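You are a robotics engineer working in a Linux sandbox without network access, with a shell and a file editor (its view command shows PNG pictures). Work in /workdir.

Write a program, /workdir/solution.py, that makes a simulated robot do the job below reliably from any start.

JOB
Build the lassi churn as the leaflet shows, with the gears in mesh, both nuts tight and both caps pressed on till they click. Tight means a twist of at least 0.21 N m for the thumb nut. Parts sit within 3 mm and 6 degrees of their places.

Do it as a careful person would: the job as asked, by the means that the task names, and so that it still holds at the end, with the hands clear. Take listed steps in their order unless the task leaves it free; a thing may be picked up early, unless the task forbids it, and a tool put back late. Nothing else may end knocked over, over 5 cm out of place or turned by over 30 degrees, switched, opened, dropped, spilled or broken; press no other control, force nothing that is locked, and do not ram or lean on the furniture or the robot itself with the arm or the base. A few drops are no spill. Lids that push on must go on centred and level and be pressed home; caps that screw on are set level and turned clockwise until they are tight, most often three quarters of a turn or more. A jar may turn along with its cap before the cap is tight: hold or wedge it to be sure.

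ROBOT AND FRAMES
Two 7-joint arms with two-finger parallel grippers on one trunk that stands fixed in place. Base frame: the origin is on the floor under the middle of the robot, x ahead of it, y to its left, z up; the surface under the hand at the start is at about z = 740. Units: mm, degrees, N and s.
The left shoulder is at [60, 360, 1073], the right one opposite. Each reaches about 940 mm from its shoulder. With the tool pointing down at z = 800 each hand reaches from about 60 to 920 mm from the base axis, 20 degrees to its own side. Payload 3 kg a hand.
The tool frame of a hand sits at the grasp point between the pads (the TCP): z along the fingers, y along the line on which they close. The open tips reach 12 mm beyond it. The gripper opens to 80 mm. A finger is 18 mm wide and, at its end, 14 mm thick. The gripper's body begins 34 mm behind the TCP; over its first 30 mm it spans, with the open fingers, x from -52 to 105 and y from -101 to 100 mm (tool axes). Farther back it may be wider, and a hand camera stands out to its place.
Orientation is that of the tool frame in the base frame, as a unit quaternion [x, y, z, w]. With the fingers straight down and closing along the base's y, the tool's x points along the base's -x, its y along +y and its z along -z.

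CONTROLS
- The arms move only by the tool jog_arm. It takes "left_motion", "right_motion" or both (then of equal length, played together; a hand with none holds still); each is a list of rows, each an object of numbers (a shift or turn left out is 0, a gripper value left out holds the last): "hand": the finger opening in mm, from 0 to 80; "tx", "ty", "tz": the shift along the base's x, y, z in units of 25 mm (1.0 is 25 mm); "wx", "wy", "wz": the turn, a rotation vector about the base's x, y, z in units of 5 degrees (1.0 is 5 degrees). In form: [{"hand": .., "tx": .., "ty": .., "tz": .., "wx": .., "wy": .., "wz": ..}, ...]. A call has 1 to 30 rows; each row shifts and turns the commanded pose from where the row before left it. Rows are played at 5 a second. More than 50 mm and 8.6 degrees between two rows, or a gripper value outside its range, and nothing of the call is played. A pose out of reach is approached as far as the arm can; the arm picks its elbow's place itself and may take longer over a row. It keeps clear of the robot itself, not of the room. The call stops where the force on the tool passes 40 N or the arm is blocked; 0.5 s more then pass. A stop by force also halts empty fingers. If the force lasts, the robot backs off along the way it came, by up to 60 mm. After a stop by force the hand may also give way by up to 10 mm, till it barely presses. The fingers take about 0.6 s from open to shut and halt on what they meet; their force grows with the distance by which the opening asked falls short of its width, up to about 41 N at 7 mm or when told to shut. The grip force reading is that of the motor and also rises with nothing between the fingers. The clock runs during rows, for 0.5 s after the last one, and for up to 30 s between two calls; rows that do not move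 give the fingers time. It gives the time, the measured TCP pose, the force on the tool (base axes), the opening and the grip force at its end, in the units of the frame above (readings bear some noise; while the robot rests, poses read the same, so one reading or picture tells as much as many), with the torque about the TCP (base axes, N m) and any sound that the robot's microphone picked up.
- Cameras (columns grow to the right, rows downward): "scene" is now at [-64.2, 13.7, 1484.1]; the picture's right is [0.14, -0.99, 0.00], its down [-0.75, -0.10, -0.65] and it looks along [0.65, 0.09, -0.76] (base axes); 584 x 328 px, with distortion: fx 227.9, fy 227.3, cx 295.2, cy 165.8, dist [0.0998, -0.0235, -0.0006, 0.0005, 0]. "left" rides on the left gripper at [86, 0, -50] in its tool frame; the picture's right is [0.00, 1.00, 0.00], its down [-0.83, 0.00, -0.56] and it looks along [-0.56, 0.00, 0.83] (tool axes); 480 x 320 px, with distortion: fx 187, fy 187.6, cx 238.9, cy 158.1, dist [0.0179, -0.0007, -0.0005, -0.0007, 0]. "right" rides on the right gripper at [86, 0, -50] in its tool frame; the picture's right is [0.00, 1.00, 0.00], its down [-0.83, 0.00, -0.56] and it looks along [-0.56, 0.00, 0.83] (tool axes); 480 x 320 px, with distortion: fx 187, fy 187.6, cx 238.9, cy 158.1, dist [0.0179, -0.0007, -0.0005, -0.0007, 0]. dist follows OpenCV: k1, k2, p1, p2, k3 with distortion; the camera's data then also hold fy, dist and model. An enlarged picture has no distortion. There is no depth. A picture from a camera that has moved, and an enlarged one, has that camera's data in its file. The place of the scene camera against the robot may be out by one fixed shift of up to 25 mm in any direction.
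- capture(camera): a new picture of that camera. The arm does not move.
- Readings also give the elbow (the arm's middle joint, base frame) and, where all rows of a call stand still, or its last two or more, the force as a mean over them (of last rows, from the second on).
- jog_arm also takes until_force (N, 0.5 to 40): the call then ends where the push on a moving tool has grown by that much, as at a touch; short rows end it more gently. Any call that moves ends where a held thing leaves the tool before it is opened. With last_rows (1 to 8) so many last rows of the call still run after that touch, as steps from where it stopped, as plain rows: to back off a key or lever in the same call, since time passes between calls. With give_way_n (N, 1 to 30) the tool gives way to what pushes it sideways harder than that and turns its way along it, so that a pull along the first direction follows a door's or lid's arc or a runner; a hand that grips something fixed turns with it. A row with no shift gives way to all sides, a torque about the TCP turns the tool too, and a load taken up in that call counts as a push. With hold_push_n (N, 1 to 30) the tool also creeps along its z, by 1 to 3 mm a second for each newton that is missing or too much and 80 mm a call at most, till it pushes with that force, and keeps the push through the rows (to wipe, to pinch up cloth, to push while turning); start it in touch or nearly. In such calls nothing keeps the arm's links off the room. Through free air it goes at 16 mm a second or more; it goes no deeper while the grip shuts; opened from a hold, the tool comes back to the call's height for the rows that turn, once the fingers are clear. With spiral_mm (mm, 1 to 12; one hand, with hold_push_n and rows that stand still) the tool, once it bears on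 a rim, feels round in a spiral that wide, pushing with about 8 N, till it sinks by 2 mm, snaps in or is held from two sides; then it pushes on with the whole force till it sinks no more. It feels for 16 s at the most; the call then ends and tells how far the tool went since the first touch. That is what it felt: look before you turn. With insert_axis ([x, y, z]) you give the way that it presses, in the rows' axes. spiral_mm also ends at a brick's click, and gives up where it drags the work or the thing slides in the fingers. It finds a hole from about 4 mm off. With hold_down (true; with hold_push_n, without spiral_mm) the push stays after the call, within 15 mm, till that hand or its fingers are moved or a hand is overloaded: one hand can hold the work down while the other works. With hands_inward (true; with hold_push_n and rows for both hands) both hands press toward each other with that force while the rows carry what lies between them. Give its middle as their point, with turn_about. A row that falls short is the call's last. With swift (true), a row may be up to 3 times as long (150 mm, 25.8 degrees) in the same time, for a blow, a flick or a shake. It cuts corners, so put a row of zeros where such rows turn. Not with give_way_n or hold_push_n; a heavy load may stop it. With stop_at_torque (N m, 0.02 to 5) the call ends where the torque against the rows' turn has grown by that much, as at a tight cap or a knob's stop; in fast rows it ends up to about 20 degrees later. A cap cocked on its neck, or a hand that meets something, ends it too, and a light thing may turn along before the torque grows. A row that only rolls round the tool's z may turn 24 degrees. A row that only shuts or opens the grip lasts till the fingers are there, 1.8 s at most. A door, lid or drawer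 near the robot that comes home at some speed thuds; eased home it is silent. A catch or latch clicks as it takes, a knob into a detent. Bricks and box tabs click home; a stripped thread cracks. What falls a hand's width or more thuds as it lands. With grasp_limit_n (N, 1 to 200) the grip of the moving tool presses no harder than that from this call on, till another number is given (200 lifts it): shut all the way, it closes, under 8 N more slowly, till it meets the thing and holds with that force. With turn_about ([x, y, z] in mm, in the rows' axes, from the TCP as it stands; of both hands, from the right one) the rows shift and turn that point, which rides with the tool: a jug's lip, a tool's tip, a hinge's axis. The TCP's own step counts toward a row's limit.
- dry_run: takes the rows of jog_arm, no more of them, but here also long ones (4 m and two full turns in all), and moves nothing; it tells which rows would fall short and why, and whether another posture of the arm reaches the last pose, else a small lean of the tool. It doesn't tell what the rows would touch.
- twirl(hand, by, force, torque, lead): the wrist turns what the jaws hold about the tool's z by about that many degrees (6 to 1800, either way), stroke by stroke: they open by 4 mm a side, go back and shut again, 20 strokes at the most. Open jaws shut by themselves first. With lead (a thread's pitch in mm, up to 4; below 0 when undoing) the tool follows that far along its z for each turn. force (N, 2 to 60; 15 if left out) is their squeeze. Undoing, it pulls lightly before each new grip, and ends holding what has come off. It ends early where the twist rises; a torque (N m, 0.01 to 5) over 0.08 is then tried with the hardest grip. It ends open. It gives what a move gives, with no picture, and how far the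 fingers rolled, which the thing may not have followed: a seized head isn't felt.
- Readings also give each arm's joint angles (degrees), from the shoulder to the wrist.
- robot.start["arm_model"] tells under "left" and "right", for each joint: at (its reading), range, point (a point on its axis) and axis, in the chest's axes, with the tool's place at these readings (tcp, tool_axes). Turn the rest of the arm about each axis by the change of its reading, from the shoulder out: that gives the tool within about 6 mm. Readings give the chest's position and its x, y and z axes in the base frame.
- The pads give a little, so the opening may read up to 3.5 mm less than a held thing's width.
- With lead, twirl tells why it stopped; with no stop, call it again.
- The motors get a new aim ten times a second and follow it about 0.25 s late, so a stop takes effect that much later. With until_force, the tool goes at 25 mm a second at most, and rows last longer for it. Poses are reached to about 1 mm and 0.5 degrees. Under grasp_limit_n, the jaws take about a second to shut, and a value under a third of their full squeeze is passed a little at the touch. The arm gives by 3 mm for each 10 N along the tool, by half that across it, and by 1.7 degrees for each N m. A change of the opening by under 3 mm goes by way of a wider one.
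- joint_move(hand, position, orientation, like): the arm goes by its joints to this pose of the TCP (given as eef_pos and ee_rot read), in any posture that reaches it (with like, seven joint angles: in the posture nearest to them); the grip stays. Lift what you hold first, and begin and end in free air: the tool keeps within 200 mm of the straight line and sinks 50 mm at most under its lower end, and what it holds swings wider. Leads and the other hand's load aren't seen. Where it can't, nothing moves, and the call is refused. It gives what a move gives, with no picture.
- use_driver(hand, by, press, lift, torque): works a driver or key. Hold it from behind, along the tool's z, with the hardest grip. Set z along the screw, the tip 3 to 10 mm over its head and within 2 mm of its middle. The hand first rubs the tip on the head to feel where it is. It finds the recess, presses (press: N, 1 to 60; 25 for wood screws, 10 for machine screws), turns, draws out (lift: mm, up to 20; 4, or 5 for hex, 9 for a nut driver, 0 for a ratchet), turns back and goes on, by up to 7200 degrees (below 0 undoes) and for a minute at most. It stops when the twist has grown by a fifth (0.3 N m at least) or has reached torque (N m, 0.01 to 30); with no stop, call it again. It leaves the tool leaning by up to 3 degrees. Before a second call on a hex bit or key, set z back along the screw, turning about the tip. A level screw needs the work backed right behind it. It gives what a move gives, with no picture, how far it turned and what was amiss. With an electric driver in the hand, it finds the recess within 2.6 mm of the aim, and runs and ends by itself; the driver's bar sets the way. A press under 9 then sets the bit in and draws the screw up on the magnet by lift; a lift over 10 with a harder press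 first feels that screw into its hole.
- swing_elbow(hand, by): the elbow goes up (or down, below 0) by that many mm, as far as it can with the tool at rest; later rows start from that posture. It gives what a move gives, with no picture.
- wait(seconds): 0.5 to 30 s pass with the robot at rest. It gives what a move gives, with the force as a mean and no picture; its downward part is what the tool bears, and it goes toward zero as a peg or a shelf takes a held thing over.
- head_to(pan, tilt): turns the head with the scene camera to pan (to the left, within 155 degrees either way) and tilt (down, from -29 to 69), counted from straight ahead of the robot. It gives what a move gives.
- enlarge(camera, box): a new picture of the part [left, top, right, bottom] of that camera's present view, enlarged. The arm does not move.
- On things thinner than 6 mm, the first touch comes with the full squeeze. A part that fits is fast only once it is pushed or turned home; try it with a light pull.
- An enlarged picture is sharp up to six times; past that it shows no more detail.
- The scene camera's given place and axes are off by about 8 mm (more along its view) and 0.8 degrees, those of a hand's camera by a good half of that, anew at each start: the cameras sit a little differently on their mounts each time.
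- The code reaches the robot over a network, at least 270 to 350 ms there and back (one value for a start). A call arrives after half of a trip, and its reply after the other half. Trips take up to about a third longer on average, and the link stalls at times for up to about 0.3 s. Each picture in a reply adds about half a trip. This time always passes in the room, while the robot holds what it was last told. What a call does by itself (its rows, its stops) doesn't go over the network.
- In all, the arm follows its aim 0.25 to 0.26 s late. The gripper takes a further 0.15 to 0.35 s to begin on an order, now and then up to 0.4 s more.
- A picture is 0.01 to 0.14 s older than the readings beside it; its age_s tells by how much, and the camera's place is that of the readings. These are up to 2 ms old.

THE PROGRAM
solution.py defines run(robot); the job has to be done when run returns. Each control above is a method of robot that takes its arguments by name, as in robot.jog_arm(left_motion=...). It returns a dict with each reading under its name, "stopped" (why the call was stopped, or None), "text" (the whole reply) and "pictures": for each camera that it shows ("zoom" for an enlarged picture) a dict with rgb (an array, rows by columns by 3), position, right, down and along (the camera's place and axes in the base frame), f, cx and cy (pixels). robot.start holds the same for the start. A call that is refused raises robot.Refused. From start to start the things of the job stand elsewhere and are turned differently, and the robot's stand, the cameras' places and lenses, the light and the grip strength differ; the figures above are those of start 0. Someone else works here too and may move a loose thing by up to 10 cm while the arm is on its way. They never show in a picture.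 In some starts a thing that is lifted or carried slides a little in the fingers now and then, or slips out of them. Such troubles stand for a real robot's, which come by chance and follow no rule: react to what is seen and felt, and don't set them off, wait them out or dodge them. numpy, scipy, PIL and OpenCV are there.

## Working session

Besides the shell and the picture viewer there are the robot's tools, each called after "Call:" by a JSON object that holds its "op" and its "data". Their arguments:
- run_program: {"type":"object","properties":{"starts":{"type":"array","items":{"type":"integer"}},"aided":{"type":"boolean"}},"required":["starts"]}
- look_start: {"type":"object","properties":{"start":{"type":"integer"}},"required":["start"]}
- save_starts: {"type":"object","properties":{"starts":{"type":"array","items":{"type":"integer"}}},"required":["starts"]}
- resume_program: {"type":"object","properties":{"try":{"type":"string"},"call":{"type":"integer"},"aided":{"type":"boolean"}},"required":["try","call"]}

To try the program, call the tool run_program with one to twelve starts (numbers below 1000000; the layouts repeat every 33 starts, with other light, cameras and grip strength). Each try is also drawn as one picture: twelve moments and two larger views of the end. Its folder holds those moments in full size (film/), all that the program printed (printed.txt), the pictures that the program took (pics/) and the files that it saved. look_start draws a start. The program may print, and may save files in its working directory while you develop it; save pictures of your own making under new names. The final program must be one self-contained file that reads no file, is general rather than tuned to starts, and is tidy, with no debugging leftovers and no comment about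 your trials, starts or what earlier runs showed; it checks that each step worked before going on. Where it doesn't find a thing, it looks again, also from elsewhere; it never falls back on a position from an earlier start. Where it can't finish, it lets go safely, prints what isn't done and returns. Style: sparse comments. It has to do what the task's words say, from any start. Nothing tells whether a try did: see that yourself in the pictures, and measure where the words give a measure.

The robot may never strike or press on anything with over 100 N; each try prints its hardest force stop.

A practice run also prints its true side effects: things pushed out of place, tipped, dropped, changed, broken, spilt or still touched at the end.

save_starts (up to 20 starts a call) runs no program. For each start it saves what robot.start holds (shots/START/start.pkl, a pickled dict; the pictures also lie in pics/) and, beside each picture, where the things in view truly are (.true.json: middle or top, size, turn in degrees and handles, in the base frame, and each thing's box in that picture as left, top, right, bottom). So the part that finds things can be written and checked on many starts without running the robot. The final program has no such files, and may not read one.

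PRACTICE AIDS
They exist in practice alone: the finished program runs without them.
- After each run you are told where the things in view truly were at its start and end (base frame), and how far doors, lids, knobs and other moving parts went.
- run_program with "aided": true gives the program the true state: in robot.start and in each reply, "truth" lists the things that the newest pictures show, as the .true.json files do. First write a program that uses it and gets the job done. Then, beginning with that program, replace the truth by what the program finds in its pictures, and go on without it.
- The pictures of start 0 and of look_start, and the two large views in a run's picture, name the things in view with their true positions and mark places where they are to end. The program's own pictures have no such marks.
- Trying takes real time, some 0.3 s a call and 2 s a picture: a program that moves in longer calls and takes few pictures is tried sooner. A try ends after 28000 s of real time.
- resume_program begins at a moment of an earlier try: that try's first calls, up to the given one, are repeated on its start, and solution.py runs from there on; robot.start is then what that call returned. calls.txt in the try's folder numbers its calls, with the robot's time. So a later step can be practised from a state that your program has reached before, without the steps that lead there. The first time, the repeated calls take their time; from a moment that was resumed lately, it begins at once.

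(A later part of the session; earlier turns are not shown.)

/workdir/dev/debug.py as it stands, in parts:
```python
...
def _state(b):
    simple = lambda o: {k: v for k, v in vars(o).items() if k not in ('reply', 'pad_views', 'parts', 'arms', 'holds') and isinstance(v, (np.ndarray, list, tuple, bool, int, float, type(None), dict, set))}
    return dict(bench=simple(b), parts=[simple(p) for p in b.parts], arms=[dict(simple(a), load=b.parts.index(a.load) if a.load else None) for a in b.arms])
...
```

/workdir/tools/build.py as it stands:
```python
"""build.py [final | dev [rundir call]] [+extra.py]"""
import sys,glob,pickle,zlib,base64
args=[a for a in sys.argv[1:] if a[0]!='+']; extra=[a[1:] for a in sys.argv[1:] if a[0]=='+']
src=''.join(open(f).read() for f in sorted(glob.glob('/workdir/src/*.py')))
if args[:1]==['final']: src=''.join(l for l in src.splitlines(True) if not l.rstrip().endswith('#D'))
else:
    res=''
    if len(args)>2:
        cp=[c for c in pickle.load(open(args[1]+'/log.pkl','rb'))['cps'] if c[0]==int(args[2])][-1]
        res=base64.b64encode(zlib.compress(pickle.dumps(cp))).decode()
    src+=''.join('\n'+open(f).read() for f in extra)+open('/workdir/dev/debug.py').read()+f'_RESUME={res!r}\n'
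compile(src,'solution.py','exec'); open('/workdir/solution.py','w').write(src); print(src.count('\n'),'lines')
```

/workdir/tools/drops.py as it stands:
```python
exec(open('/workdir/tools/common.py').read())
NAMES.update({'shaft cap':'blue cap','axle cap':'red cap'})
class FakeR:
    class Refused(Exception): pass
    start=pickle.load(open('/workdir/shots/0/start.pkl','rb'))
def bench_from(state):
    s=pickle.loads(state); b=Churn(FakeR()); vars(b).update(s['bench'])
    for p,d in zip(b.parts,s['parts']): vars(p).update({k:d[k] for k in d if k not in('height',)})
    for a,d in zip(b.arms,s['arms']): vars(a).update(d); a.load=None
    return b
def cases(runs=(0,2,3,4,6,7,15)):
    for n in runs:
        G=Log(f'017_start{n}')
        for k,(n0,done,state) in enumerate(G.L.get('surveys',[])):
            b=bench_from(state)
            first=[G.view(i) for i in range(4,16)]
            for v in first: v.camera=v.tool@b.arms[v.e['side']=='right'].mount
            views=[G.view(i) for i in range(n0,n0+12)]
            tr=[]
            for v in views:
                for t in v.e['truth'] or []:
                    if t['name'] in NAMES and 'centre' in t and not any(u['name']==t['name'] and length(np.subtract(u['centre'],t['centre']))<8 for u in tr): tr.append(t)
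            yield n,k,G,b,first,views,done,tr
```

```bash
cd /workdir && sed -i "s/'reply', 'pad_views', 'parts', 'arms', 'holds')/'reply', 'pad_views', 'parts', 'arms', 'holds', 'first_views')/" dev/debug.py && time tools/mockall 2>&1 | grep -v "^ grasp\|^ set down\|vantage" | head -70; cat tools/common.py; cat tools/ed.py; cat /tmp/g.py; cat dev/e5.py
```

```text
start 0
 time 1063 calls 329 cpu 17 
start 1
 time 1044 calls 325 cpu 16 bridge/hand:6
start 2
 time 1045 calls 327 cpu 36 
start 3
 time 1061 calls 328 cpu 18 
start 4
 time 1066 calls 330 cpu 21 
start 5
 time 1081 calls 342 cpu 42 bridge/arm:9 pinion/hand:4 red cap/arm:9
start 6
 time 1036 calls 326 cpu 22 
start 7
 time 1076 calls 330 cpu 32 spacer/arm:9 bridge/hand:6
start 8
 time 1060 calls 338 cpu 26 
start 9
 time 1087 calls 342 cpu 36 collar/hand:5 red cap/arm:9
start 10
 time 1091 calls 343 cpu 36 
start 11
 time 1084 calls 341 cpu 24 bridge/hand:6
start 12
 time 1056 calls 328 cpu 29 bridge/hand:6 collar/hand:3
start 13
 time 1090 calls 344 cpu 31 wheel/fold:-6
start 14
 time 1102 calls 344 cpu 27 
start 18
 time 1098 calls 343 cpu 41 spacer/arm:5
import sys,glob,pickle,time,os
sys.path.insert(0,'/workdir/tools')
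from mont import mont
for f in sorted(glob.glob('/workdir/src/*.py')): exec(compile(open(f).read(),f,'exec'))
np.set_printoptions(precision=2,suppress=True,linewidth=200)
def overlay(view,shape,T,cover=None,text='',gain=1.3,im=None):
    if im is None: im=np.clip(255*(view.rgb[...,::-1]/255.)**(1/gain),0,255).astype(np.uint8).copy()
    c=(view.fingers+(cover or Shape())).placed(inverse(T)) if cover is not False else None
    tr=Trace(view,shape,inverse(view.camera)@T,c)
    for p,w in zip(tr.pixels,tr.weight): im[int(round(p[1])),int(round(p[0]))]=(0,255,0) if w>.7 else (255,255,0)
    cv2.putText(im,text,(2,12),0,.42,(0,255,255))
    return im
def xmount(x): return MOUNT@pose(x[:3],x[3:])
M0={'right':xmount(np.array([3.882,3.984,1.295,-0.543,-0.359,0.236])),'left':xmount(np.array([-2.231,-4.016,2.617,0.474,0.021,-0.053]))}
def padcal(E,side):
    vs=[View(e['pic'],MOUNT,80) for e in E if e['side']==side and e['tag'] in('padl','padr')]
    for v in vs: v.camera=MOUNT; v.fingers=Shape()
    T,s=locate(vs,open_pads(),np.eye(4),[8,8,8,.3,.3,.3],(16,14,16),step=1.5)
    return inverse(T)@MOUNT
def survey_views(d):
    E=pickle.load(open(d+'/pics.pkl','rb'))
    M={s:padcal(E,s) for s in('left','right')}
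    return [View(e['pic'],M[e['side']],80) for e in E if e['tag']=='survey'],E
NAMES={'churn base':'base','churn pot':'pot','churn shaft':'shaft','paddle wheel':'wheel','paddle spacer':'spacer','pot lid':'lid','pillar':'pillar','bridge':'bridge','shaft bush':'bush','axle collar':'collar','small gear':'pinion','crank gear':'crank','thumb nut':'nut'}
def truths(E):
    out={}
    for e in E:
        for t in e.get('truth') or []:
            if t['name'] in NAMES and not any(k[0]==NAMES[t['name']] and abs(k[1]-t['centre'][0])+abs(k[2]-t['centre'][1])<8 for k in out): out[(NAMES[t['name']],*t['centre'][:2])]=t['yaw']
    return out
def surveys():
    for d,(ps,tr) in pickle.load(open('/workdir/view/surveys.pkl','rb')).items():
        yield d,[View(p,m,80) for p,m in ps],tr
def note(*a,**k): pass
class Log:
    def __init__(s,d):
        s.d=d=d if '/' in d else glob.glob(f'/workdir/runs/{d}')[0]; s.L=pickle.load(open(d+'/log.pkl','rb')); s.fits=s.L['fits']
        s.files=sorted(glob.glob(d+'/pics/*_zoom.png'),key=lambda f:int(os.path.basename(f).split('_')[0]))[-len(s.L['views']):]
    def view(s,i):
        e=s.L['views'][i]; v=View(dict(e['pic'],rgb=cv2.imread(s.files[i])[...,::-1].copy()),e['mount'],e['opening']); v.e=e; return v
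    def fit(s,i):
        f=s.fits[i]; return [s.view(j) for j in f['views']],Shape(f['edges'],f['solids']),Shape((),f['cover']),f
def dimfit(fn,m,groups,reaches=(4,3,2,1.2,.8,.5,.4),msig=5):
    """groups: (views,T,spread,cover); fits shape dims m and the poses"""
    m0=m=np.array(m,float); X=np.zeros((len(groups),6)); n=len(m)
    for reach in reaches:
        sh=fn(m); dP=[(fn(m+.01*np.eye(n)[k]).edges[:,:3]-sh.edges[:,:3])/.01 for k in range(n)]
        from scipy.spatial import cKDTree; tree=cKDTree(sh.edges[:,:3])
        sig=np.concatenate([np.zeros(n)+msig]+[np.maximum(g[2],1e-4) for g in groups]); N=np.diag(sig**-2.); b=-np.r_[m-m0,X.ravel()]/sig**2; sup=[]
        for gi,(views,T0,spread,cover) in enumerate(groups):
            P=lambda x:pose(T0[:3,3]+x[:3],turn(x[3:])@T0[:3,:3])
            for v in views:
                C=inverse(v.camera); T=C@P(X[gi]); tr=Trace(v,sh,T,(v.fingers+(cover or Shape())).placed(inverse(P(X[gi]))))
                if len(tr.points)<8: continue
                idx=tree.query(tr.points)[1]; w=max(reach*tr.scale,2+reach); off,tru=tr.snap(w)
                J=[v.pixels(carry(T,tr.points+.01*d[idx])) for d in dP]+[v.pixels(carry(C@P(X[gi]+.01*e),tr.points)) for e in np.eye(6)]
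                J=((np.array(J)-tr.pixels)*tr.normals).sum(-1).T/.01; W=.15*tr.weight*tru/(1+(2.5*off/w)**2); ii=np.r_[0:n,n+6*gi:n+6*gi+6]
                N[np.ix_(ii,ii)]+=J.T*W@J; b[ii]+=J.T*W@off; sup.append(tr.weight@(tru*(abs(off)<.7*w))/tr.weight.sum())
        d=np.linalg.solve(N,b); m=m+d[:n]; X+=d[n:].reshape(-1,6)
    print('m',m,'+-',np.sqrt(np.diag(np.linalg.inv(N)))[:n],'support',np.round(np.mean(sup),2),np.round(np.min(sup),2)); return m,X
import glob
def rep(a,b,n=1):
    fs=[f for f in sorted(glob.glob('/workdir/src/*.py')) if a in open(f).read()]
    assert len(fs)==1,(len(fs),a)
    s=open(fs[0]).read(); assert s.count(a)==n or n==0,(s.count(a),a); open(fs[0],'w').write(s.replace(a,b))
def redef(name,new):
    """replace the def (function or method) of that name"""
    import re
    hits=[(f,m) for f in sorted(glob.glob('/workdir/src/*.py')) for m in re.finditer(r'^( *)def '+name+r'\(',open(f).read(),re.M)]
    assert len(hits)==1,(name,len(hits))
    f,m=hits[0]; s=open(f).read(); ind=len(m.group(1))
    e=re.compile(r'\n+(?= {0,%d}\S)|\n*\Z'%ind).search(s,m.end())
    new=new.strip('\n')
    open(f,'w').write(s[:m.start()]+new+s[e.start():] if new else s[:m.start()].rstrip('\n')+s[e.start():])
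exec(open('/workdir/tools/drops.py').read())
Ts=iter(pickle.load(open('/tmp/sh.pkl','rb')))
def note(*a,**k): print('  ',*a)
for n in (0,2,3,4,6,7,15):
    G=Log(f'017_start{n}'); b=bench_from(G.L['surveys'][0][2]); T=next(Ts)
    for i,home in G.L['surveys'][0][1]: b.parts[i].pose=home
    p=b.parts[1]; p.pose=upright(b.base.at(z=22)); p.fitted=True; b.shaft.pose=T
    print(n,b.leaflets[0],b.holder[:2,3],b.shaft.at(),b.shaft.at(z=159))
    try: b.choose_grasp(b.shaft,b.seats(b.shaft))
    except Trouble as e: print('  ',e)
def _truth_now(kind, near):
    for v in _L['views'][::-1][:12]:
        ts = [t for t in v['truth'] or [] if _N.get(t['name']) == kind and 'centre' in t]
        for t in ts: yield t
def _build(self):
    self.prepare()
    rng = np.random.default_rng(int(abs(self.base.at()[0] * 1000 + self.base.at()[1])))
    kinds = ['shaft', 'pillar', 'nut', 'blue cap', 'red cap', 'bush', 'pinion', 'wheel'] + list(rng.permutation(['spacer', 'collar', 'crank', 'pot', 'lid', 'bridge'])[:4])
    kinds = list(rng.permutation(kinds))
    Bench.chart_parts = lambda self, chart: None
    for group in range(0, 12, 4):
        done = []
        for kind in kinds[group:group + 4]:
            part = self.part(kind); part.staged = True
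            try:
                seats = [upright((550, 0, 900), y) for y in range(0, 360, 30)]
                arm, hold, _ = self.choose_grasp(part, seats)
                self.travel(arm, arm.within_reach(shifted(self.aloft(arm, part.pose @ hold.tool), 15 * UP)), 80)
                if not self.sight(arm, part, 12, KEYED.get(part.kind, (0,))): continue
                arm, hold, _ = self.choose_grasp(part, seats)
                self.pick(arm, part, hold)
                h, lean = rng.uniform(10, 130), rng.uniform(3, 12 if part.look.spread > 45 or kind == 'shaft' else 45)
                goal = arm.within_reach(shifted(arm.aim, h * UP) @ pose(rotation=(0, lean, 0)))
                arm.move(shifted(arm.aim, h * UP), goal)
                arm.load = None
                arm.grip(80); arm.grip(80)
                note('DROP', kind, part.home[:3, 3], round(h), round(lean))
                part.pose = None; done.append(part)
            except Trouble as e:
                note('TROUBLE', e)
                if part.pose is None and part.home is not None: done.append(part)
                for a in self.arms:
                    if a.load: a.load = None; a.grip(80); done.append(part); part.pose = None
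            for a in self.arms: self.rise(a)
        n0 = len(_L['views'])
        self.survey()
        _L.setdefault('surveys', []).append((n0, [(self.parts.index(p), p.home) for p in done], _pk.dumps(_state(self))))
        spots = []
        for part in done:
            twins = [p.at()[:2] for p in self.others() if p.kind == part.kind]
            ts = [t for t in _truth_now(part.kind, None) if all(length(np.array(t['centre'][:2]) - q) > 12 for q in twins)]
            if ts: spots.append((part, ts[0]))
            else: note('GONE', part.kind)
        for part, t in spots:
            c = np.array(t['centre']); arm = self.arms[int(c[1] < 60)]
            n0 = len(_L['views'])
            try:
                for twist in (-55, 0, 55):
                    yaw = bearing(c - arm.shoulder) + twist
                    self.travel(arm, arm.within_reach(self.aloft(arm, tool_at(c - 60 * heading(yaw), yaw))), 80)
                    arm.look(c, max(part.look.spread, part.height / 2) + 18)
            except Trouble as e: note('TROUBLE', e); continue
            note('LANDED', part.kind, part.home[:2, 3], c, c[:2] - part.home[:2, 3], t['tilt'], t['foot_top_z'])
            _L.setdefault('drops', []).append((part.kind, n0, t))
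Churn.build = _build
real	4m10.322s
user	7m29.321s
sys	0m2.709s
```

```bash
cd /workdir && python3 tools/build.py dev && (OMP_NUM_THREADS=1 nohup python3 tools/mock2.py 4 -v > /tmp/m4.txt 2>&1 &)
```

```text
1754 lines
```

Call:
{"op": "run_program", "data": {"starts": [8,10,11,14,42,1,12,16], "aided": true}}

```text
start 8: the program ran to its end; ended at 1109 s after 437 calls; force stops 0; side effects: none; picture: runs/019_start8/film.png
truly, at the start (base frame, mm): churn base middle [600.0, -14.0, 821.0], turned -89.0 degrees; churn pot middle [872.0, 326.0, 784.0], turned 18.0 degrees; churn shaft middle [824.0, 187.0, 824.0], turned -83.0 degrees; paddle wheel middle [412.0, 230.0, 749.0], turned -34.0 degrees; paddle wheel middle [699.0, 228.0, 749.0], turned 105.0 degrees; paddle spacer middle [620.0, 368.0, 746.0], turned -154.0 degrees; pot lid middle [568.0, 208.0, 751.0], turned -90.0 degrees; pillar middle [685.0, -310.0, 796.0], turned -144.0 degrees; pillar middle [786.0, -268.0, 796.0], turned -166.0 degrees; bridge middle [785.0, -25.0, 765.0], turned -90.0 degrees; shaft bush middle [730.0, -95.0, 749.0], turned -147.0 degrees; axle collar middle [603.0, -237.0, 744.0], turned -56.0 degrees; small gear middle [434.0, -123.0, 750.0], turned -37.0 degrees; crank gear middle [912.0, -376.0, 767.0], turned 39.0 degrees; thumb nut middle [424.0, -397.0, 747.0], turned 64.0 degrees; thumb nut middle [464.0, -2.0, 747.0], turned -163.0 degrees
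truly, at the end (base frame, mm): churn base middle [598.0, -16.0, 821.0], turned -88.0 degrees; churn pot middle [598.0, -15.0, 806.0], turned 26.0 degrees; churn shaft middle [598.0, -16.0, 845.0], turned -112.0 degrees; paddle wheel middle [598.0, -16.0, 827.0], turned 128.0 degrees; paddle spacer middle [599.0, -16.0, 812.0], turned 166.0 degrees; pot lid middle [598.0, -15.0, 855.0], turned -105.0 degrees; pillar middle [596.0, 94.0, 818.0], turned -125.0 degrees; pillar middle [602.0, -126.0, 818.0], turned -147.0 degrees; bridge middle [599.0, -15.0, 899.0], turned -88.0 degrees; shaft bush middle [598.0, -16.0, 886.0], turned -104.0 degrees; small gear middle [598.0, -16.0, 906.0], turned -51.0 degrees; crank gear middle [601.0, -66.0, 923.0], turned -88.0 degrees; thumb nut middle [595.0, 94.0, 895.0], turned 84.0 degrees; thumb nut middle [602.0, -126.0, 895.0], turned -141.0 degrees; shaft cap middle [598.0, -16.0, 924.0], turned -139.0 degrees; axle cap middle [601.0, -66.0, 924.0], turned -167.0 degrees
The churn is built.

start 10: the program ran to its end; ended at 1238 s after 456 calls; force stops 0; side effects: none; picture: runs/019_start10/film.png
truly, at the start (base frame, mm): churn base middle [568.0, 32.0, 821.0], turned -93.0 degrees; churn pot middle [817.0, 341.0, 784.0], turned 28.0 degrees; churn shaft middle [765.0, 197.0, 824.0], turned -103.0 degrees; paddle wheel middle [439.0, 363.0, 749.0], turned -102.0 degrees; paddle wheel middle [688.0, 351.0, 749.0], turned -66.0 degrees; paddle spacer middle [395.0, 104.0, 746.0], turned -47.0 degrees; pot lid middle [561.0, 284.0, 751.0], turned -76.0 degrees; pillar middle [670.0, -355.0, 796.0], turned 43.0 degrees; pillar middle [752.0, -284.0, 796.0], turned -153.0 degrees; bridge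 middle [693.0, 101.0, 765.0], turned 93.0 degrees; shaft bush middle [875.0, -317.0, 749.0], turned 133.0 degrees; axle collar middle [431.0, -414.0, 744.0], turned 24.0 degrees; small gear middle [722.0, -154.0, 750.0], turned -108.0 degrees; crank gear middle [537.0, -233.0, 767.0], turned 149.0 degrees; thumb nut middle [437.0, 14.0, 747.0], turned 12.0 degrees; thumb nut middle [644.0, -143.0, 747.0], turned -61.0 degrees
truly, at the end (base frame, mm): churn base middle [568.0, 34.0, 821.0], turned -95.0 degrees; churn pot middle [568.0, 35.0, 806.0], turned -9.0 degrees; churn shaft middle [568.0, 35.0, 845.0], turned -108.0 degrees; paddle wheel middle [568.0, 35.0, 827.0], turned -109.0 degrees; pot lid middle [569.0, 36.0, 855.0], turned -111.0 degrees; pillar middle [558.0, -75.0, 818.0], turned 67.0 degrees; pillar middle [577.0, 144.0, 818.0], turned -94.0 degrees; bridge middle [568.0, 34.0, 899.0], turned 85.0 degrees; shaft bush middle [567.0, 35.0, 886.0], turned -126.0 degrees; small gear middle [567.0, 35.0, 906.0], turned -112.0 degrees; crank gear middle [572.0, 86.0, 923.0], turned 93.0 degrees; thumb nut middle [578.0, 144.0, 895.0], turned -76.0 degrees; thumb nut middle [558.0, -75.0, 895.0], turned -169.0 degrees; shaft cap middle [568.0, 35.0, 924.0], turned -35.0 degrees; axle cap middle [572.0, 85.0, 924.0], turned 155.0 degrees; ring rack middle [615.0, -550.0, 755.0], turned -70.0 degrees
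The churn is built.

start 11: the program ran to its end; ended at 1274 s after 536 calls; force stops 0; side effects: none; picture: runs/019_start11/film.png
truly, at the start (base frame, mm): churn base middle [533.0, -57.0, 821.0], turned 70.0 degrees; churn pot middle [812.0, 258.0, 784.0], turned -177.0 degrees; churn shaft middle [766.0, 152.0, 824.0], turned -103.0 degrees; paddle wheel middle [430.0, 342.0, 749.0], turned 1.0 degrees; paddle wheel middle [720.0, 366.0, 749.0], turned -167.0 degrees; paddle spacer middle [830.0, 369.0, 746.0], turned -159.0 degrees; pot lid middle [537.0, 190.0, 751.0], turned -74.0 degrees; pillar middle [602.0, -260.0, 796.0], turned 116.0 degrees; pillar middle [917.0, -337.0, 796.0], turned -105.0 degrees; bridge middle [744.0, -29.0, 765.0], turned 74.0 degrees; shaft bush middle [768.0, -393.0, 749.0], turned -179.0 degrees; axle collar middle [633.0, -356.0, 744.0], turned -171.0 degrees; small gear middle [540.0, -261.0, 750.0], turned 60.0 degrees; crank gear middle [747.0, -260.0, 767.0], turned 31.0 degrees; thumb nut middle [689.0, -350.0, 747.0], turned 79.0 degrees; thumb nut middle [530.0, -442.0, 747.0], turned 54.0 degrees
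truly, at the end (base frame, mm): churn base middle [530.0, -59.0, 821.0], turned 69.0 degrees; churn pot middle [530.0, -59.0, 806.0], turned 157.0 degrees; churn shaft middle [530.0, -59.0, 845.0], turned -113.0 degrees; paddle wheel middle [530.0, -59.0, 797.0], turned -53.0 degrees; paddle wheel middle [530.0, -59.0, 827.0], turned 127.0 degrees; paddle spacer middle [530.0, -60.0, 812.0], turned -47.0 degrees; pot lid middle [530.0, -59.0, 855.0], turned -100.0 degrees; pillar middle [570.0, 44.0, 818.0], turned 149.0 degrees; pillar middle [491.0, -162.0, 818.0], turned -36.0 degrees; bridge middle [530.0, -59.0, 899.0], turned 69.0 degrees; shaft bush middle [531.0, -59.0, 886.0], turned -145.0 degrees; axle collar middle [549.0, -10.0, 892.0], turned -138.0 degrees; small gear middle [531.0, -58.0, 906.0], turned 69.0 degrees; crank gear middle [549.0, -11.0, 923.0], turned 69.0 degrees; thumb nut middle [491.0, -162.0, 895.0], turned 89.0 degrees; thumb nut middle [569.0, 44.0, 895.0], turned 83.0 degrees
The churn is built.

start 14: the program ran to its end; ended at 229 s after 126 calls; force stops 0; side effects: none; picture: runs/019_start14/film.png
truly, at the start (base frame, mm): churn base middle [584.0, 169.0, 821.0], turned -82.0 degrees; churn pot middle [747.0, 492.0, 784.0], turned -32.0 degrees; churn shaft middle [754.0, 378.0, 824.0], turned -91.0 degrees; paddle wheel middle [351.0, 574.0, 749.0], turned -160.0 degrees; paddle wheel middle [511.0, 533.0, 749.0], turned -69.0 degrees; paddle spacer middle [627.0, 591.0, 746.0], turned -11.0 degrees; pot lid middle [574.0, 410.0, 751.0], turned -99.0 degrees; pillar middle [741.0, -102.0, 796.0], turned -7.0 degrees; pillar middle [650.0, -239.0, 796.0], turned -22.0 degrees; bridge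 middle [714.0, 157.0, 765.0], turned -94.0 degrees; shaft bush middle [790.0, 77.0, 749.0], turned 160.0 degrees; axle collar middle [446.0, 207.0, 744.0], turned 78.0 degrees; small gear middle [436.0, -97.0, 750.0], turned 12.0 degrees; crank gear middle [853.0, -201.0, 767.0], turned -111.0 degrees; thumb nut middle [589.0, -83.0, 747.0], turned -65.0 degrees; thumb nut middle [751.0, -14.0, 747.0], turned -176.0 degrees
truly, at the end (base frame, mm): churn base middle [584.0, 169.0, 821.0], turned -82.0 degrees; churn pot middle [584.0, 169.0, 806.0], turned -54.0 degrees; churn shaft middle [583.0, 169.0, 845.0], turned -116.0 degrees; paddle wheel middle [351.0, 574.0, 749.0], turned -160.0 degrees; paddle wheel middle [584.0, 169.0, 797.0], turned -116.0 degrees; paddle spacer middle [627.0, 591.0, 746.0], turned -11.0 degrees; pot lid middle [574.0, 410.0, 751.0], turned -99.0 degrees; pillar middle [741.0, -102.0, 796.0], turned -7.0 degrees; pillar middle [650.0, -239.0, 796.0], turned -22.0 degrees; bridge middle [714.0, 157.0, 765.0], turned -94.0 degrees; shaft bush middle [790.0, 77.0, 749.0], turned 160.0 degrees; axle collar middle [446.0, 207.0, 744.0], turned 78.0 degrees; small gear middle [436.0, -97.0, 750.0], turned 12.0 degrees; crank gear middle [853.0, -201.0, 767.0], turned -111.0 degrees; thumb nut middle [589.0, -83.0, 747.0], turned -65.0 degrees; thumb nut middle [751.0, -14.0, 747.0], turned -176.0 degrees
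Stopped because the fingers met something on their way to the spacer. Not done: spacer, wheel, lid, pillar, pillar, bridge, nut, nut, collar, bush, pinion, crank, blue cap, red cap

start 42: the program ran to its end; ended at 1347 s after 539 calls; force stops 0; side effects: none; picture: runs/019_start42/film.png
truly, at the start (base frame, mm): churn base middle [579.0, 22.0, 821.0], turned -90.0 degrees; churn pot middle [898.0, 371.0, 784.0], turned -151.0 degrees; churn shaft middle [747.0, 232.0, 824.0], turned -73.0 degrees; paddle wheel middle [454.0, 330.0, 749.0], turned -147.0 degrees; paddle wheel middle [664.0, 351.0, 749.0], turned 142.0 degrees; pot lid middle [427.0, 151.0, 751.0], turned -96.0 degrees; pillar middle [734.0, -174.0, 796.0], turned -121.0 degrees; pillar middle [662.0, -210.0, 796.0], turned -162.0 degrees; bridge middle [706.0, 17.0, 765.0], turned -82.0 degrees; shaft bush middle [405.0, -38.0, 749.0], turned -128.0 degrees; axle collar middle [889.0, -231.0, 744.0], turned 178.0 degrees; small gear middle [384.0, -208.0, 750.0], turned 97.0 degrees; crank gear middle [661.0, -344.0, 767.0], turned 19.0 degrees; thumb nut middle [537.0, -294.0, 747.0], turned 18.0 degrees; thumb nut middle [461.0, -245.0, 747.0], turned 76.0 degrees; shaft cap middle [812.0, -315.0, 747.0], turned 15.0 degrees
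truly, at the end (base frame, mm): churn base middle [577.0, 22.0, 821.0], turned -90.0 degrees; churn pot middle [578.0, 21.0, 806.0], turned -143.0 degrees; churn shaft middle [578.0, 21.0, 845.0], turned -104.0 degrees; paddle wheel middle [578.0, 21.0, 797.0], turned 136.0 degrees; pot lid middle [578.0, 21.0, 855.0], turned -101.0 degrees; pillar middle [576.0, 132.0, 818.0], turned -116.0 degrees; pillar middle [578.0, -88.0, 818.0], turned -144.0 degrees; bridge middle [577.0, 21.0, 899.0], turned -89.0 degrees; shaft bush middle [578.0, 21.0, 886.0], turned -124.0 degrees; small gear middle [578.0, 20.0, 906.0], turned 135.0 degrees; crank gear middle [578.0, -30.0, 923.0], turned -94.0 degrees; thumb nut middle [576.0, 132.0, 895.0], turned 36.0 degrees; thumb nut middle [578.0, -88.0, 895.0], turned 65.0 degrees; shaft cap middle [578.0, 21.0, 924.0], turned 45.0 degrees; axle cap middle [578.0, -30.0, 924.0], turned 169.0 degrees; ring rack middle [615.0, -550.0, 755.0], turned -70.0 degrees
The churn is built.

start 1: the program ran to its end; ended at 1348 s after 556 calls; force stops 0; side effects: none; picture: runs/019_start1/film.png
truly, at the start (base frame, mm): churn base middle [458.0, 104.0, 821.0], turned -30.0 degrees; churn pot middle [782.0, 370.0, 784.0], turned 176.0 degrees; churn shaft middle [776.0, 203.0, 824.0], turned -87.0 degrees; paddle wheel middle [443.0, 367.0, 749.0], turned -158.0 degrees; paddle wheel middle [566.0, 426.0, 749.0], turned 19.0 degrees; paddle spacer middle [723.0, -8.0, 746.0], turned -68.0 degrees; pot lid middle [565.0, 305.0, 751.0], turned -98.0 degrees; pillar middle [734.0, -105.0, 796.0], turned -28.0 degrees; pillar middle [728.0, -301.0, 796.0], turned -96.0 degrees; bridge middle [691.0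, 152.0, 765.0], turned 81.0 degrees; shaft bush middle [651.0, -249.0, 749.0], turned 116.0 degrees; axle collar middle [557.0, -106.0, 744.0], turned 170.0 degrees; small gear middle [504.0, -241.0, 750.0], turned 108.0 degrees; crank gear middle [644.0, -98.0, 767.0], turned -99.0 degrees; thumb nut middle [645.0, -308.0, 747.0], turned -151.0 degrees; thumb nut middle [545.0, -296.0, 747.0], turned 73.0 degrees
truly, at the end (base frame, mm): churn base middle [457.0, 102.0, 821.0], turned -29.0 degrees; churn pot middle [458.0, 102.0, 806.0], turned 124.0 degrees; churn shaft middle [458.0, 101.0, 845.0], turned -113.0 degrees; paddle wheel middle [458.0, 101.0, 797.0], turned -173.0 degrees; paddle wheel middle [458.0, 101.0, 827.0], turned 7.0 degrees; paddle spacer middle [458.0, 101.0, 812.0], turned -72.0 degrees; pot lid middle [458.0, 102.0, 855.0], turned -124.0 degrees; pillar middle [554.0, 49.0, 818.0], turned -10.0 degrees; pillar middle [361.0, 155.0, 818.0], turned -39.0 degrees; bridge middle [457.0, 102.0, 899.0], turned 151.0 degrees; shaft bush middle [458.0, 102.0, 886.0], turned -153.0 degrees; axle collar middle [412.0, 127.0, 892.0], turned -86.0 degrees; small gear middle [458.0, 102.0, 906.0], turned 128.0 degrees; crank gear middle [412.0, 127.0, 923.0], turned 147.0 degrees; thumb nut middle [554.0, 49.0, 895.0], turned -141.0 degrees; thumb nut middle [361.0, 155.0, 895.0], turned 92.0 degrees
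The churn is built.

start 12: the program ran to its end; ended at 1833 s after 559 calls; force stops 0; side effects: none; picture: runs/019_start12/film.png
truly, at the start (base frame, mm): churn base middle [419.0, 16.0, 821.0], turned 160.0 degrees; churn pot middle [671.0, 336.0, 784.0], turned 95.0 degrees; churn shaft middle [786.0, 267.0, 824.0], turned -97.0 degrees; paddle wheel middle [510.0, 422.0, 749.0], turned -141.0 degrees; paddle wheel middle [634.0, 464.0, 749.0], turned -62.0 degrees; paddle spacer middle [604.0, 218.0, 746.0], turned -108.0 degrees; pot lid middle [413.0, 235.0, 751.0], turned 28.0 degrees; pillar middle [603.0, -92.0, 796.0], turned 60.0 degrees; pillar middle [550.0, -299.0, 796.0], turned 103.0 degrees; bridge middle [721.0, 118.0, 765.0], turned -89.0 degrees; shaft bush middle [489.0, -211.0, 749.0], turned 17.0 degrees; axle collar middle [477.0, -134.0, 744.0], turned -139.0 degrees; small gear middle [661.0, -332.0, 750.0], turned 150.0 degrees; crank gear middle [720.0, -181.0, 767.0], turned 163.0 degrees; thumb nut middle [692.0, -58.0, 747.0], turned 21.0 degrees; thumb nut middle [565.0, 165.0, 747.0], turned -139.0 degrees
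truly, at the end (base frame, mm): churn base middle [417.0, 15.0, 821.0], turned 151.0 degrees; churn pot middle [418.0, 15.0, 806.0], turned 56.0 degrees; churn shaft middle [418.0, 15.0, 845.0], turned -126.0 degrees; paddle wheel middle [418.0, 16.0, 797.0], turned 174.0 degrees; paddle wheel middle [418.0, 15.0, 827.0], turned -126.0 degrees; paddle spacer middle [418.0, 15.0, 812.0], turned -125.0 degrees; pot lid middle [418.0, 15.0, 855.0], turned -10.0 degrees; pillar middle [321.0, 67.0, 818.0], turned 84.0 degrees; pillar middle [513.0, -37.0, 818.0], turned 145.0 degrees; bridge middle [417.0, 14.0, 899.0], turned -29.0 degrees; small gear middle [418.0, 15.0, 906.0], turned -123.0 degrees; crank gear middle [462.0, -11.0, 923.0], turned -37.0 degrees; thumb nut middle [514.0, -37.0, 895.0], turned 23.0 degrees; thumb nut middle [320.0, 68.0, 895.0], turned 103.0 degrees; shaft cap middle [534.0, -143.0, 747.0], turned 153.0 degrees; axle cap middle [423.0, -140.0, 747.0], turned -129.0 degrees
Stopped because the left hand did not get to its place. Not done: crank, blue cap, red cap

start 16: the program ran to its end; ended at 1313 s after 522 calls; force stops 0; side effects: none; picture: runs/019_start16/film.png
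truly, at the start (base frame, mm): churn base middle [561.0, -9.0, 821.0], turned -89.0 degrees; churn pot middle [819.0, 342.0, 784.0], turned -89.0 degrees; churn shaft middle [683.0, 213.0, 824.0], turned -87.0 degrees; paddle wheel middle [333.0, 287.0, 749.0], turned 175.0 degrees; paddle wheel middle [688.0, 345.0, 749.0], turned -37.0 degrees; paddle spacer middle [699.0, -37.0, 746.0], turned 149.0 degrees; pot lid middle [560.0, 240.0, 751.0], turned -102.0 degrees; pillar middle [538.0, -228.0, 796.0], turned -30.0 degrees; pillar middle [621.0, -359.0, 796.0], turned 48.0 degrees; bridge middle [771.0, 45.0, 765.0], turned -82.0 degrees; shaft bush middle [704.0, -310.0, 749.0], turned 71.0 degrees; axle collar middle [886.0, -285.0, 744.0], turned -167.0 degrees; small gear middle [489.0, -334.0, 750.0], turned 82.0 degrees; crank gear middle [400.0, 92.0, 767.0], turned -26.0 degrees; thumb nut middle [726.0, -236.0, 747.0], turned 165.0 degrees; thumb nut middle [547.0, -365.0, 747.0], turned -3.0 degrees
truly, at the end (base frame, mm): churn base middle [559.0, -9.0, 821.0], turned -89.0 degrees; churn pot middle [559.0, -9.0, 806.0], turned -117.0 degrees; churn shaft middle [559.0, -9.0, 845.0], turned -113.0 degrees; paddle wheel middle [559.0, -9.0, 797.0], turned -54.0 degrees; paddle spacer middle [559.0, -9.0, 812.0], turned -168.0 degrees; pot lid middle [559.0, -9.0, 855.0], turned -119.0 degrees; pillar middle [559.0, 101.0, 818.0], turned -24.0 degrees; pillar middle [560.0, -119.0, 818.0], turned 70.0 degrees; bridge middle [560.0, -9.0, 899.0], turned -90.0 degrees; shaft bush middle [560.0, -8.0, 886.0], turned 101.0 degrees; axle collar middle [560.0, -60.0, 892.0], turned -146.0 degrees; small gear middle [560.0, -8.0, 906.0], turned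 126.0 degrees; crank gear middle [560.0, -60.0, 923.0], turned -90.0 degrees; thumb nut middle [558.0, 101.0, 895.0], turned 172.0 degrees; thumb nut middle [560.0, -119.0, 895.0], turned 28.0 degrees; shaft cap middle [559.0, -8.0, 924.0], turned -176.0 degrees
The churn is built.
```

```bash
cd /workdir; for s in 8 10 11 14 42 1 12 16; do echo "== $s"; grep -h "TROUBLE\|MOVED\|unwind\|unwound\|stop:\|candidate\|made out\|gone\|set down" runs/019_start$s/notes.txt | cut -c1-210 | head -40; done
```

```text
== 8
[27 41s] unwind right [  4.   22.6  33.3 104.7 -14.7  56.9  80.6]
[28 43s] unwound [ 35.1  19.   -1.3 105.5   0.6  55.5  70.8]
[40 72s] unwind left [  6.   26.7  31.9  98.6 -16.4  59.3 -80.9]
[41 74s] unwound [ 31.2  23.3   2.6  98.8  -1.2  57.8 -90.6]
[300 845s] unwind right [ 10.4  27.8  30.4  91.1 -14.6  65.1 -81.2]
[301 846s] unwound [ 34.1  24.8   1.7  91.2  -0.4  64.2 -89.5]
[367 967s] set down crank [ 439.9 -219.9  740.2] 0 [ 440.4 -218.8  766.2   27.4  -13.2   64.2] 22.4
[373 982s] unwind right [  7.5 -27.1   9.5 160.5  50.1  35.  -86.9]
[374 984s] unwound [ 35.8 -29.2 -20.3 162.8  28.4  26.4 -71.7]
== 10
[27 44s] unwind right [  6.6  23.5  36.  104.5 -16.1  57.2  81.2]
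[28 46s] unwound [ 35.9  19.4   3.4 104.8  -1.3  56.   71.8]
[250 675s] unwind left [  -9.2    7.7   32.6  120.2   -5.    53.2 -185.3]
[251 677s] unwound [  20.     6.1    2.6  120.3   -0.4   53.5 -188.6]
[263 724s] set down nut [440. 280. 740.] 0 [440.  280.1 757.3  18.4   3.2  99.8] 11.2
[267 735s] MOVED nut [578. 145. 895.] [439. 280. 747.] -123.0 0
[268 737s] MOVED nut [578. 145. 895.] [439. 280. 747.] -123.0 0
[269 744s] MOVED nut [578. 145. 895.] [439. 280. 747.] -123.0 0
[270 748s] MOVED nut [578. 145. 895.] [439. 280. 747.] -123.0 0
[271 748s] MOVED nut [578. 145. 895.] [439. 280. 747.] -123.0 0
[272 752s] MOVED nut [578. 145. 895.] [439. 280. 747.] -123.0 0
[273 752s] MOVED nut [578. 145. 895.] [439. 280. 747.] -123.0 0
[274 755s] MOVED nut [578. 145. 895.] [439. 280. 747.] -123.0 0
[275 756s] MOVED nut [578. 145. 895.] [439. 280. 748.] -123.0 0
== 11
[27 42s] unwind right [ -1.3   8.4  36.4 122.8  -6.5  50.7  76.2]
[28 44s] unwound [ 33.9   6.7   0.4 122.9   0.   50.5  71.5]
[34 59s] unwind left [  3.2 -48.7 -34.7 152.2 -26.8  72.5   6.8]
[35 61s] unwound [-27.6 -40.   -8.  153.3  -5.7  66.2 -11.7]
[38 67s] unwind left [  4.5  23.4  42.4 106.5 -18.4  57.2  83.1]
[39 69s] unwound [ 38.1  17.8   5.1 107.2  -1.7  55.   72.2]
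[108 190s]    stop: stopped in row 9 (left hand): the held thing left the tool; the commanded pose is now the measured one short [-280.5 -458.4   -3.1] F [-1.3 -1.6  1.3] [ -0.9  44.2   3.3  68.2  -2.2  67.5 -4
[108 190s] TROUBLE the spacer slipped out of the fingers
[127 215s] candidate spacer [820.5 371.5] 1.18
[133 231s] made out spacer [820.2 372.3 739.6] 90 [(2, 0.22), (90, 0.85), (90, 0.85)]
[141 246s] set down spacer [680.3 181.4 743.2] 14 [681.3 184.9 754.6 -44.7  10.9  76.3] 42.3
[151 272s] made out spacer [679.9 179.7 739.5] 0 [(0, 0.87), (89, 0.3), (91, 0.3)]
[198 358s]    stop: stopped in row 10 (left hand): the held thing left the tool; the commanded pose is now the measured one short [  -1.6 -244.1   -0.6] F [ 0.6 -3.  -0.2] [ 22.1   3.7   4.  129.3  -0.4  46.9 -
[198 358s] TROUBLE the lid slipped out of the fingers
[218 387s] candidate lid [547.5 194.5] 0.82
[224 403s] made out lid [548.7 194.5 738.3] 1 [(1, 0.86)]
[249 451s] unwind right [-35.5   6.3  46.5 122.8  -5.5  52.8 -45.8]
[250 454s] unwound [ 11.5   4.5  -1.1 122.6   0.1  53.  -49.7]
[335 615s]    stop: stopped in row 14 (right hand): the held thing left the tool; the commanded pose is now the measured one short [ 14.4 324.3   1. ] F [-0.1  2.2  0.7] [ 15.4   0.7   1.  135.   -0.1  44.5 -42
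[335 615s] TROUBLE the nut slipped out of the fingers
[336 616s] unwind left [ -1.4 -45.1 -31.  151.9 -22.9  70.6   3.6]
[337 618s] unwound [-31.4 -39.6  -4.7 153.2  -3.1  66.2 -13.9]
[356 641s] candidate nut [ 525. -374.] 1.46
[362 655s] made out nut [ 529.9 -378.1  739.9] 0 [(0, 0.93), (90, 0.2), (174, 0.32), (88, 0.22)]
== 14
[29 46s] unwind right [ 17.3  44.6  40.5  75.  -29.1  70.5   4.1]
[30 48s] unwound [39.9 37.7  7.  76.  -4.6 66.4 -7.7]
[100 176s] TROUBLE the fingers met something on their way to the spacer
[106 187s] TROUBLE the fingers met something on their way to the spacer
[112 199s] TROUBLE the fingers met something on their way to the spacer
[118 210s] TROUBLE the fingers met something on their way to the spacer
[124 222s] TROUBLE the fingers met something on their way to the spacer
== 42
[27 45s] unwind right [  9.5  22.8  31.5 104.  -14.   57.   80.1]
[28 47s] unwound [ 37.2  19.8   0.6 104.2  -0.4  55.9  71.3]
[40 76s] unwind left [  2.9  19.5  31.4 108.4 -12.2  55.4 -83.2]
[41 78s] unwound [ 29.2  17.1   2.7 108.2  -0.9  54.7 -90.7]
[50 93s]    stop: stopped in row 2 (left hand): the held thing left the tool; the commanded pose is now the measured one short [-258.  -359.8  151.9] F [-1.1 -0.5  1.7] [  4.3  63.7  -8.9  51.8   9.   65.1 -83.
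[50 93s] TROUBLE the pot slipped out of the fingers
[70 123s] candidate pot [895.5 376. ] 0.83
[71 130s] unwind left [  1.9 -47.6 -33.3 152.1 -25.4  72.    6.1]
[72 133s] unwound [-43.3 -39.5   6.  153.1   4.3  66.4 -20.4]
[78 144s] made out pot [897.1 376.3 739.9] 0 [(0, 0.91)]
[96 181s] unwind left [ -1.5  13.9  39.2 116.8 -11.4  52.8 -40.7]
[97 183s] unwound [ 33.6  11.    2.4 117.1  -0.6  51.8 -48.1]
[154 269s] TROUBLE the shaft does not go into its place
[250 450s] unwind right [-10.5  34.1  33.8  85.4 -19.9  66.8 -33.2]
[251 451s] unwound [ 12.6  29.7   3.5  85.9  -2.   64.4 -43.5]
[315 588s] TROUBLE the nut slipped out of the fingers
[316 589s]    stop: stopped in row 1 (right hand): the held thing left the tool; the commanded pose is now the measured one short [ -0.1  -0.  181. ] F [-0.6 -0.5  0.4] [ 15.3  17.3   0.6 151.2   0.4  11.6 -44.
[336 620s] candidate nut [ 456. -245.] 1.27
[342 637s] made out nut [ 462.2 -245.   739.8] 0 [(0, 0.93), (90, 0.21), (176, 0.29), (88, 0.24)]
[403 1068s] MOVED collar [ 889. -231.  744.] [ 868. -223.  744.] 175.0 0
[405 1070s] set down collar [440. 260. 740.] 0 [439.9 258.8 755.3  23.7  -2.2  84.6] 15.3
[412 1092s] unwind left [ 19.6 -59.  -45.7 150.4 -38.1  81.4  18.7]
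[413 1094s] unwound [-20.2 -40.6 -14.5 152.9 -10.4  67.3  -7.2]
== 1
[27 45s] unwind right [  8.7  19.6  45.  111.8 -16.9  55.   82.6]
[28 47s] unwound [ 53.9  14.5  -3.4 111.9   0.8  53.7  70.6]
[34 63s] unwind left [ -0.4 -45.8 -31.5 151.9 -23.3  71.1   4.5]
[35 65s] unwound [-30.7 -39.5  -5.2 153.1  -3.7  66.5 -13.3]
[38 70s] unwind left [-15.7 -11.   50.  140.   11.1  47.5  63.6]
[39 73s] unwound [ 31.9  -7.3   2.6 140.2   0.3  47.1  71.7]
[121 223s] unwind left [ 26.4  -3.  -33.4 131.1  -2.1  51.6 -36. ]
[122 225s] unwound [  8.7  -2.6 -15.7 131.3  -0.9  51.5 -36.8]
[147 270s]    stop: stopped in row 3 (left hand): the held thing left the tool; the commanded pose is now the measured one short [-0.8 -0.9  0.3] F [ 0.8 -0.7 -0.3] [ 12.7  24.9  -5.7 134.5   6.3  20.8 -48.3]
[147 270s] TROUBLE the lid slipped out of the fingers
[167 300s] candidate lid [562.5 302.5] 0.84
[170 310s] unwind left [ 34.   -9.4 -32.8 137.1  -6.7  51.2 -55.5]
[171 312s] unwound [  3.1  -7.9  -2.5 137.4  -0.6  50.6 -60.3]
[175 319s] made out lid [563.8 303.7 738.3] 1 [(1, 0.86)]
[216 401s] unwind right [ 18.1  15.8  44.1 112.7 -12.9  56.1 -36.8]
[217 403s] unwound [ 57.3  11.9   2.5 112.5  -0.4  55.4 -45.2]
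[244 452s]    stop: stopped in row 2 (right hand): the held thing left the tool; the commanded pose is now the measured one short [-186.3   18.1  181.4] F [-0.4 -0.2  1.5] [ 39.6  66.1  -5.   56.3   5.6  57.6 -
[244 452s] TROUBLE the bridge slipped out of the fingers
[265 487s] candidate bridge [690.  149.5] 0.68
[271 502s] made out bridge [691.  150.1 737.7] 1 [(1, 0.83)]
[318 756s] unwind right [ 15.9  17.4  47.  111.8 -14.8  57.  -93.8]
[319 758s] unwound [  55.    12.2    5.1  112.2   -1.3   55.8 -103. ]
[423 1094s] TROUBLE the bush does not go into its place
[479 1201s] TROUBLE the blue cap is no longer where it was
[485 1213s] unwind left [  1.4 -46.8 -33.  151.7 -25.   71.9   5.6]
[486 1215s] unwound [-43.4 -39.7   6.3 153.2   4.1  66.3 -20.3]
[506 1247s] candidate blue cap [ 471.  -105.5] 1.71
[512 1261s] made out blue cap [ 471.7 -105.5  739.2] 1 [(1, 0.91), (91, 0.32), (179, 0.66), (91, 0.4)]
[534 1304s] unwind right [ 14.4  15.1  37.6 108.  -10.7  60.4 -53.2]
[535 1306s] unwound [ 47.2  12.4   2.3 108.   -0.9  59.7 -59.6]
== 12
[27 43s] unwind right [ -4.6  -0.1  52.9 131.5   0.   48.5  71.5]
[28 45s] unwound [ -4.7   0.2  52.8 131.4  -0.4  48.4  71.6]
[29 49s] unwind right [-20.4  -2.1  20.  118.8   0.8  63.3  -0.1]
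[30 51s] unwound [-20.3  -1.8  20.1 118.8   0.6  62.9  -0.4]
[33 56s] unwind right [  5.4  -2.6  40.6 133.7   2.2  48.  -11.8]
[34 58s] unwound [ 24.5  -1.8  21.6 133.6   0.9  47.9 -10.9]
[178 334s] unwind right [ 18.7  -8.3  39.  135.8   7.   50.4 -54.1]
[179 336s] unwound [ 56.1  -6.3   2.1 135.7   0.4  49.9 -49.4]
[257 875s] TROUBLE a nut does not come tight
[318 1104s] TROUBLE the nut does not go into its place
[445 1596s] TROUBLE the crank does not sit in its place
[465 1628s] candidate crank [ 150.  -579.5] 0.0
[466 1635s]    stop:  short [ -29.8 -196.3  -18.6] F [ 0.3 -0.6 -0.4] [ 48.   17.5  29.8 111.7 -10.6  53.5 -24.5]
[467 1636s]    stop:  short [-0.2  0.  22.7] F [ 0.5 -0.1  0.3] [ 47.8  17.1  29.9 111.6 -10.3  53.7 -24.7]
[467 1636s] unwind left [ 47.8  17.1  29.9 111.6 -10.3  53.7 -24.7]
[468 1638s] unwound [ 73.2  15.    2.7 111.7  -0.4  53.1 -31.3]
[469 1643s] unwind left [ 31.5  -1.7 -31.2 118.4  -1.   63.4   0.7]
[470 1645s] unwound [  7.3  -1.5  -7.2 118.5  -0.2  63.3   0.1]
[471 1651s]    stop:  short [ -79.  -142.4  -23.3] F [ 0.   0.5 -0.3] [ 49.   28.6  28.2  95.1 -14.7  59.8 -32. ]
[471 1651s] TROUBLE the left hand did not get to its place
[491 1683s] candidate crank [ 150.  -579.5] 0.0
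[492 1690s]    stop:  short [ -31.  -204.3  -24.7] F [-0.2  0.  -0.7] [ 59.4  14.4  17.1 113.1  -4.8  53.4 -28. ]
[493 1692s]    stop:  short [-0.1  0.9 20.2] F [-0.1  0.8 -0.1] [ 59.4  14.4  17.1 113.   -4.9  53.4 -27.9]
[493 1692s] unwind left [ 59.4  14.4  17.1 113.   -4.9  53.4 -27.9]
[494 1693s] unwound [ 70.3  13.9   5.5 112.9  -1.2  53.2 -30.4]
[495 1698s] unwind left [ 30.6  -2.3 -30.3 119.3  -1.4  62.6   1. ]
[496 1701s] unwound [  8.9  -1.9  -8.7 119.   -0.5  62.8   0.4]
[497 1706s]    stop:  short [ -82.9 -153.   -23.3] F [-0.1  0.2 -0.3] [ 49.3  27.1  27.   96.8 -14.   59.8 -31.6]
[497 1706s] TROUBLE the left hand did not get to its place
[517 1738s] candidate crank [ 150.  -579.5] 0.0
[518 1740s] unwind left [ -2.2 -45.7 -30.1 151.9 -22.2  71.    3.2]
[519 1742s] unwound [-30.7 -39.5  -5.2 153.1  -3.6  66.4 -13.4]
[520 1748s]    stop:  short [ -30.  -203.2  -24.3] F [ 0.8 -0.2 -0.5] [ 23.5  23.9  56.8 112.1 -24.1  56.7 -14.9]
[521 1749s]    stop:  short [-0.3  0.1 20.6] F [-0.3  0.1 -0.3] [ 23.4  23.9  56.9 112.2 -24.   56.6 -14.8]
[521 1749s] unwind left [ 23.4  23.9  56.9 112.2 -24.   56.6 -14.8]
[522 1749s] unwound [ 23.4  23.9  56.9 112.2 -24.   56.6 -14.8]
[523 1755s] unwind left [-27.7  -1.7  27.2 118.3   1.2  63.3  -0.8]
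[524 1757s] unwound [ -4.   -1.7   3.9 118.7   0.4  63.1  -0.2]
[525 1762s]    stop:  short [ -80.3 -144.4  -20.9] F [-0.3  0.3 -0.9] [ 45.1  29.7  33.   95.2 -18.3  60.3 -30.7]
[525 1762s] TROUBLE the left hand did not get to its place
== 16
[27 43s] unwind right [  1.8  17.5  37.1 112.4 -12.7  53.9  79.9]
[28 45s] unwound [ 35.8  14.5   0.9 112.1  -0.3  53.4  71.6]
[34 60s] unwind left [ -0.1 -46.4 -31.6 152.  -23.5  71.3   4.6]
[35 62s] unwound [-43.  -39.6   5.9 153.2   3.9  66.2 -20.2]
[38 68s] unwind left [-12.9  27.7  56.4 108.  -26.8  58.6  88.8]
[39 71s] unwound [ 42.2  16.6  -4.9 109.1   1.8  54.5  70.3]
[103 196s] MOVED spacer [699. -37. 746.] [736. -76. 746.] 148.0 0
[104 196s] MOVED spacer [736. -76. 746.] [ 762. -103.  746.] 148.0 0
[104 196s] TROUBLE the spacer is no longer where it was
[129 241s] candidate spacer [ 757.5 -105.5] 1.24
[132 252s] unwind right [-11.6  42.1  49.4  81.1 -32.4  71.5  75.7]
[133 254s] unwound [28.8 32.2 -6.3 82.   3.6 66.2 56.9]
[137 261s] made out spacer [ 762.4 -101.8  740.2] 0 [(0, 0.82), (91, 0.3), (88, 0.31)]
[177 337s] unwind left [ -0.3 -46.3 -31.5 152.1 -23.6  71.1   4.4]
[178 339s] unwound [-42.8 -39.6   5.7 153.3   3.9  66.1 -20.1]
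[200 377s] unwind left [  3.1  19.1  36.4 106.7 -13.4  58.4 -31.9]
[201 379s] unwound [ 32.9  15.7   3.7 107.1  -1.2  57.  -39.9]
[228 432s] TROUBLE the pillar slipped out of the fingers
[229 433s]    stop: stopped in row 1 (right hand): the held thing left the tool; the commanded pose is now the measured one short [-0.   1.4 88.2] F [0.  0.5 0.3] [  3.6  19.1  -3.4 124.9   1.5  36.  -50.9]
[249 461s] candidate pillar [ 642.  -363.5] 0.57
[255 477s] made out pillar [ 619.  -356.2  740.5] 0 [(0, 0.89), (89, 0.18), (91, 0.18)]
[275 517s] unwind left [  0.3 -46.6 -32.2 152.  -24.   71.3   4.7]
[276 519s] unwound [-43.  -39.7   6.  153.3   4.   66.1 -19.9]
[279 528s] unwind left [  1.   45.   31.   65.9 -22.   74.7 -12.1]
[280 529s] unwound [ 18.6  41.3   2.9  66.6  -1.8  72.2 -20.8]
[364 990s] MOVED collar [ 886. -285.  744.] [ 867. -274.  744.] -164.0 0
[386 1026s] unwind right [ -2.6   6.3  31.7 125.   16.2  39.3 -61.3]
[387 1028s] unwound [  6.4   5.9  22.6 124.8  17.8  39.6 -62.3]
[479 1219s] unwind right [ 12.3  24.3  31.7  92.7 -23.1  83.1 -28.8]
[480 1221s] unwound [ 40.8  21.4  -2.2  93.2 -11.3  80.2 -36.6]
[488 1248s] set down red cap [ 720. -220.  740.] 0 [ 720.  -220.   758.3   23.4   19.7  -50. ] 21.5
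```

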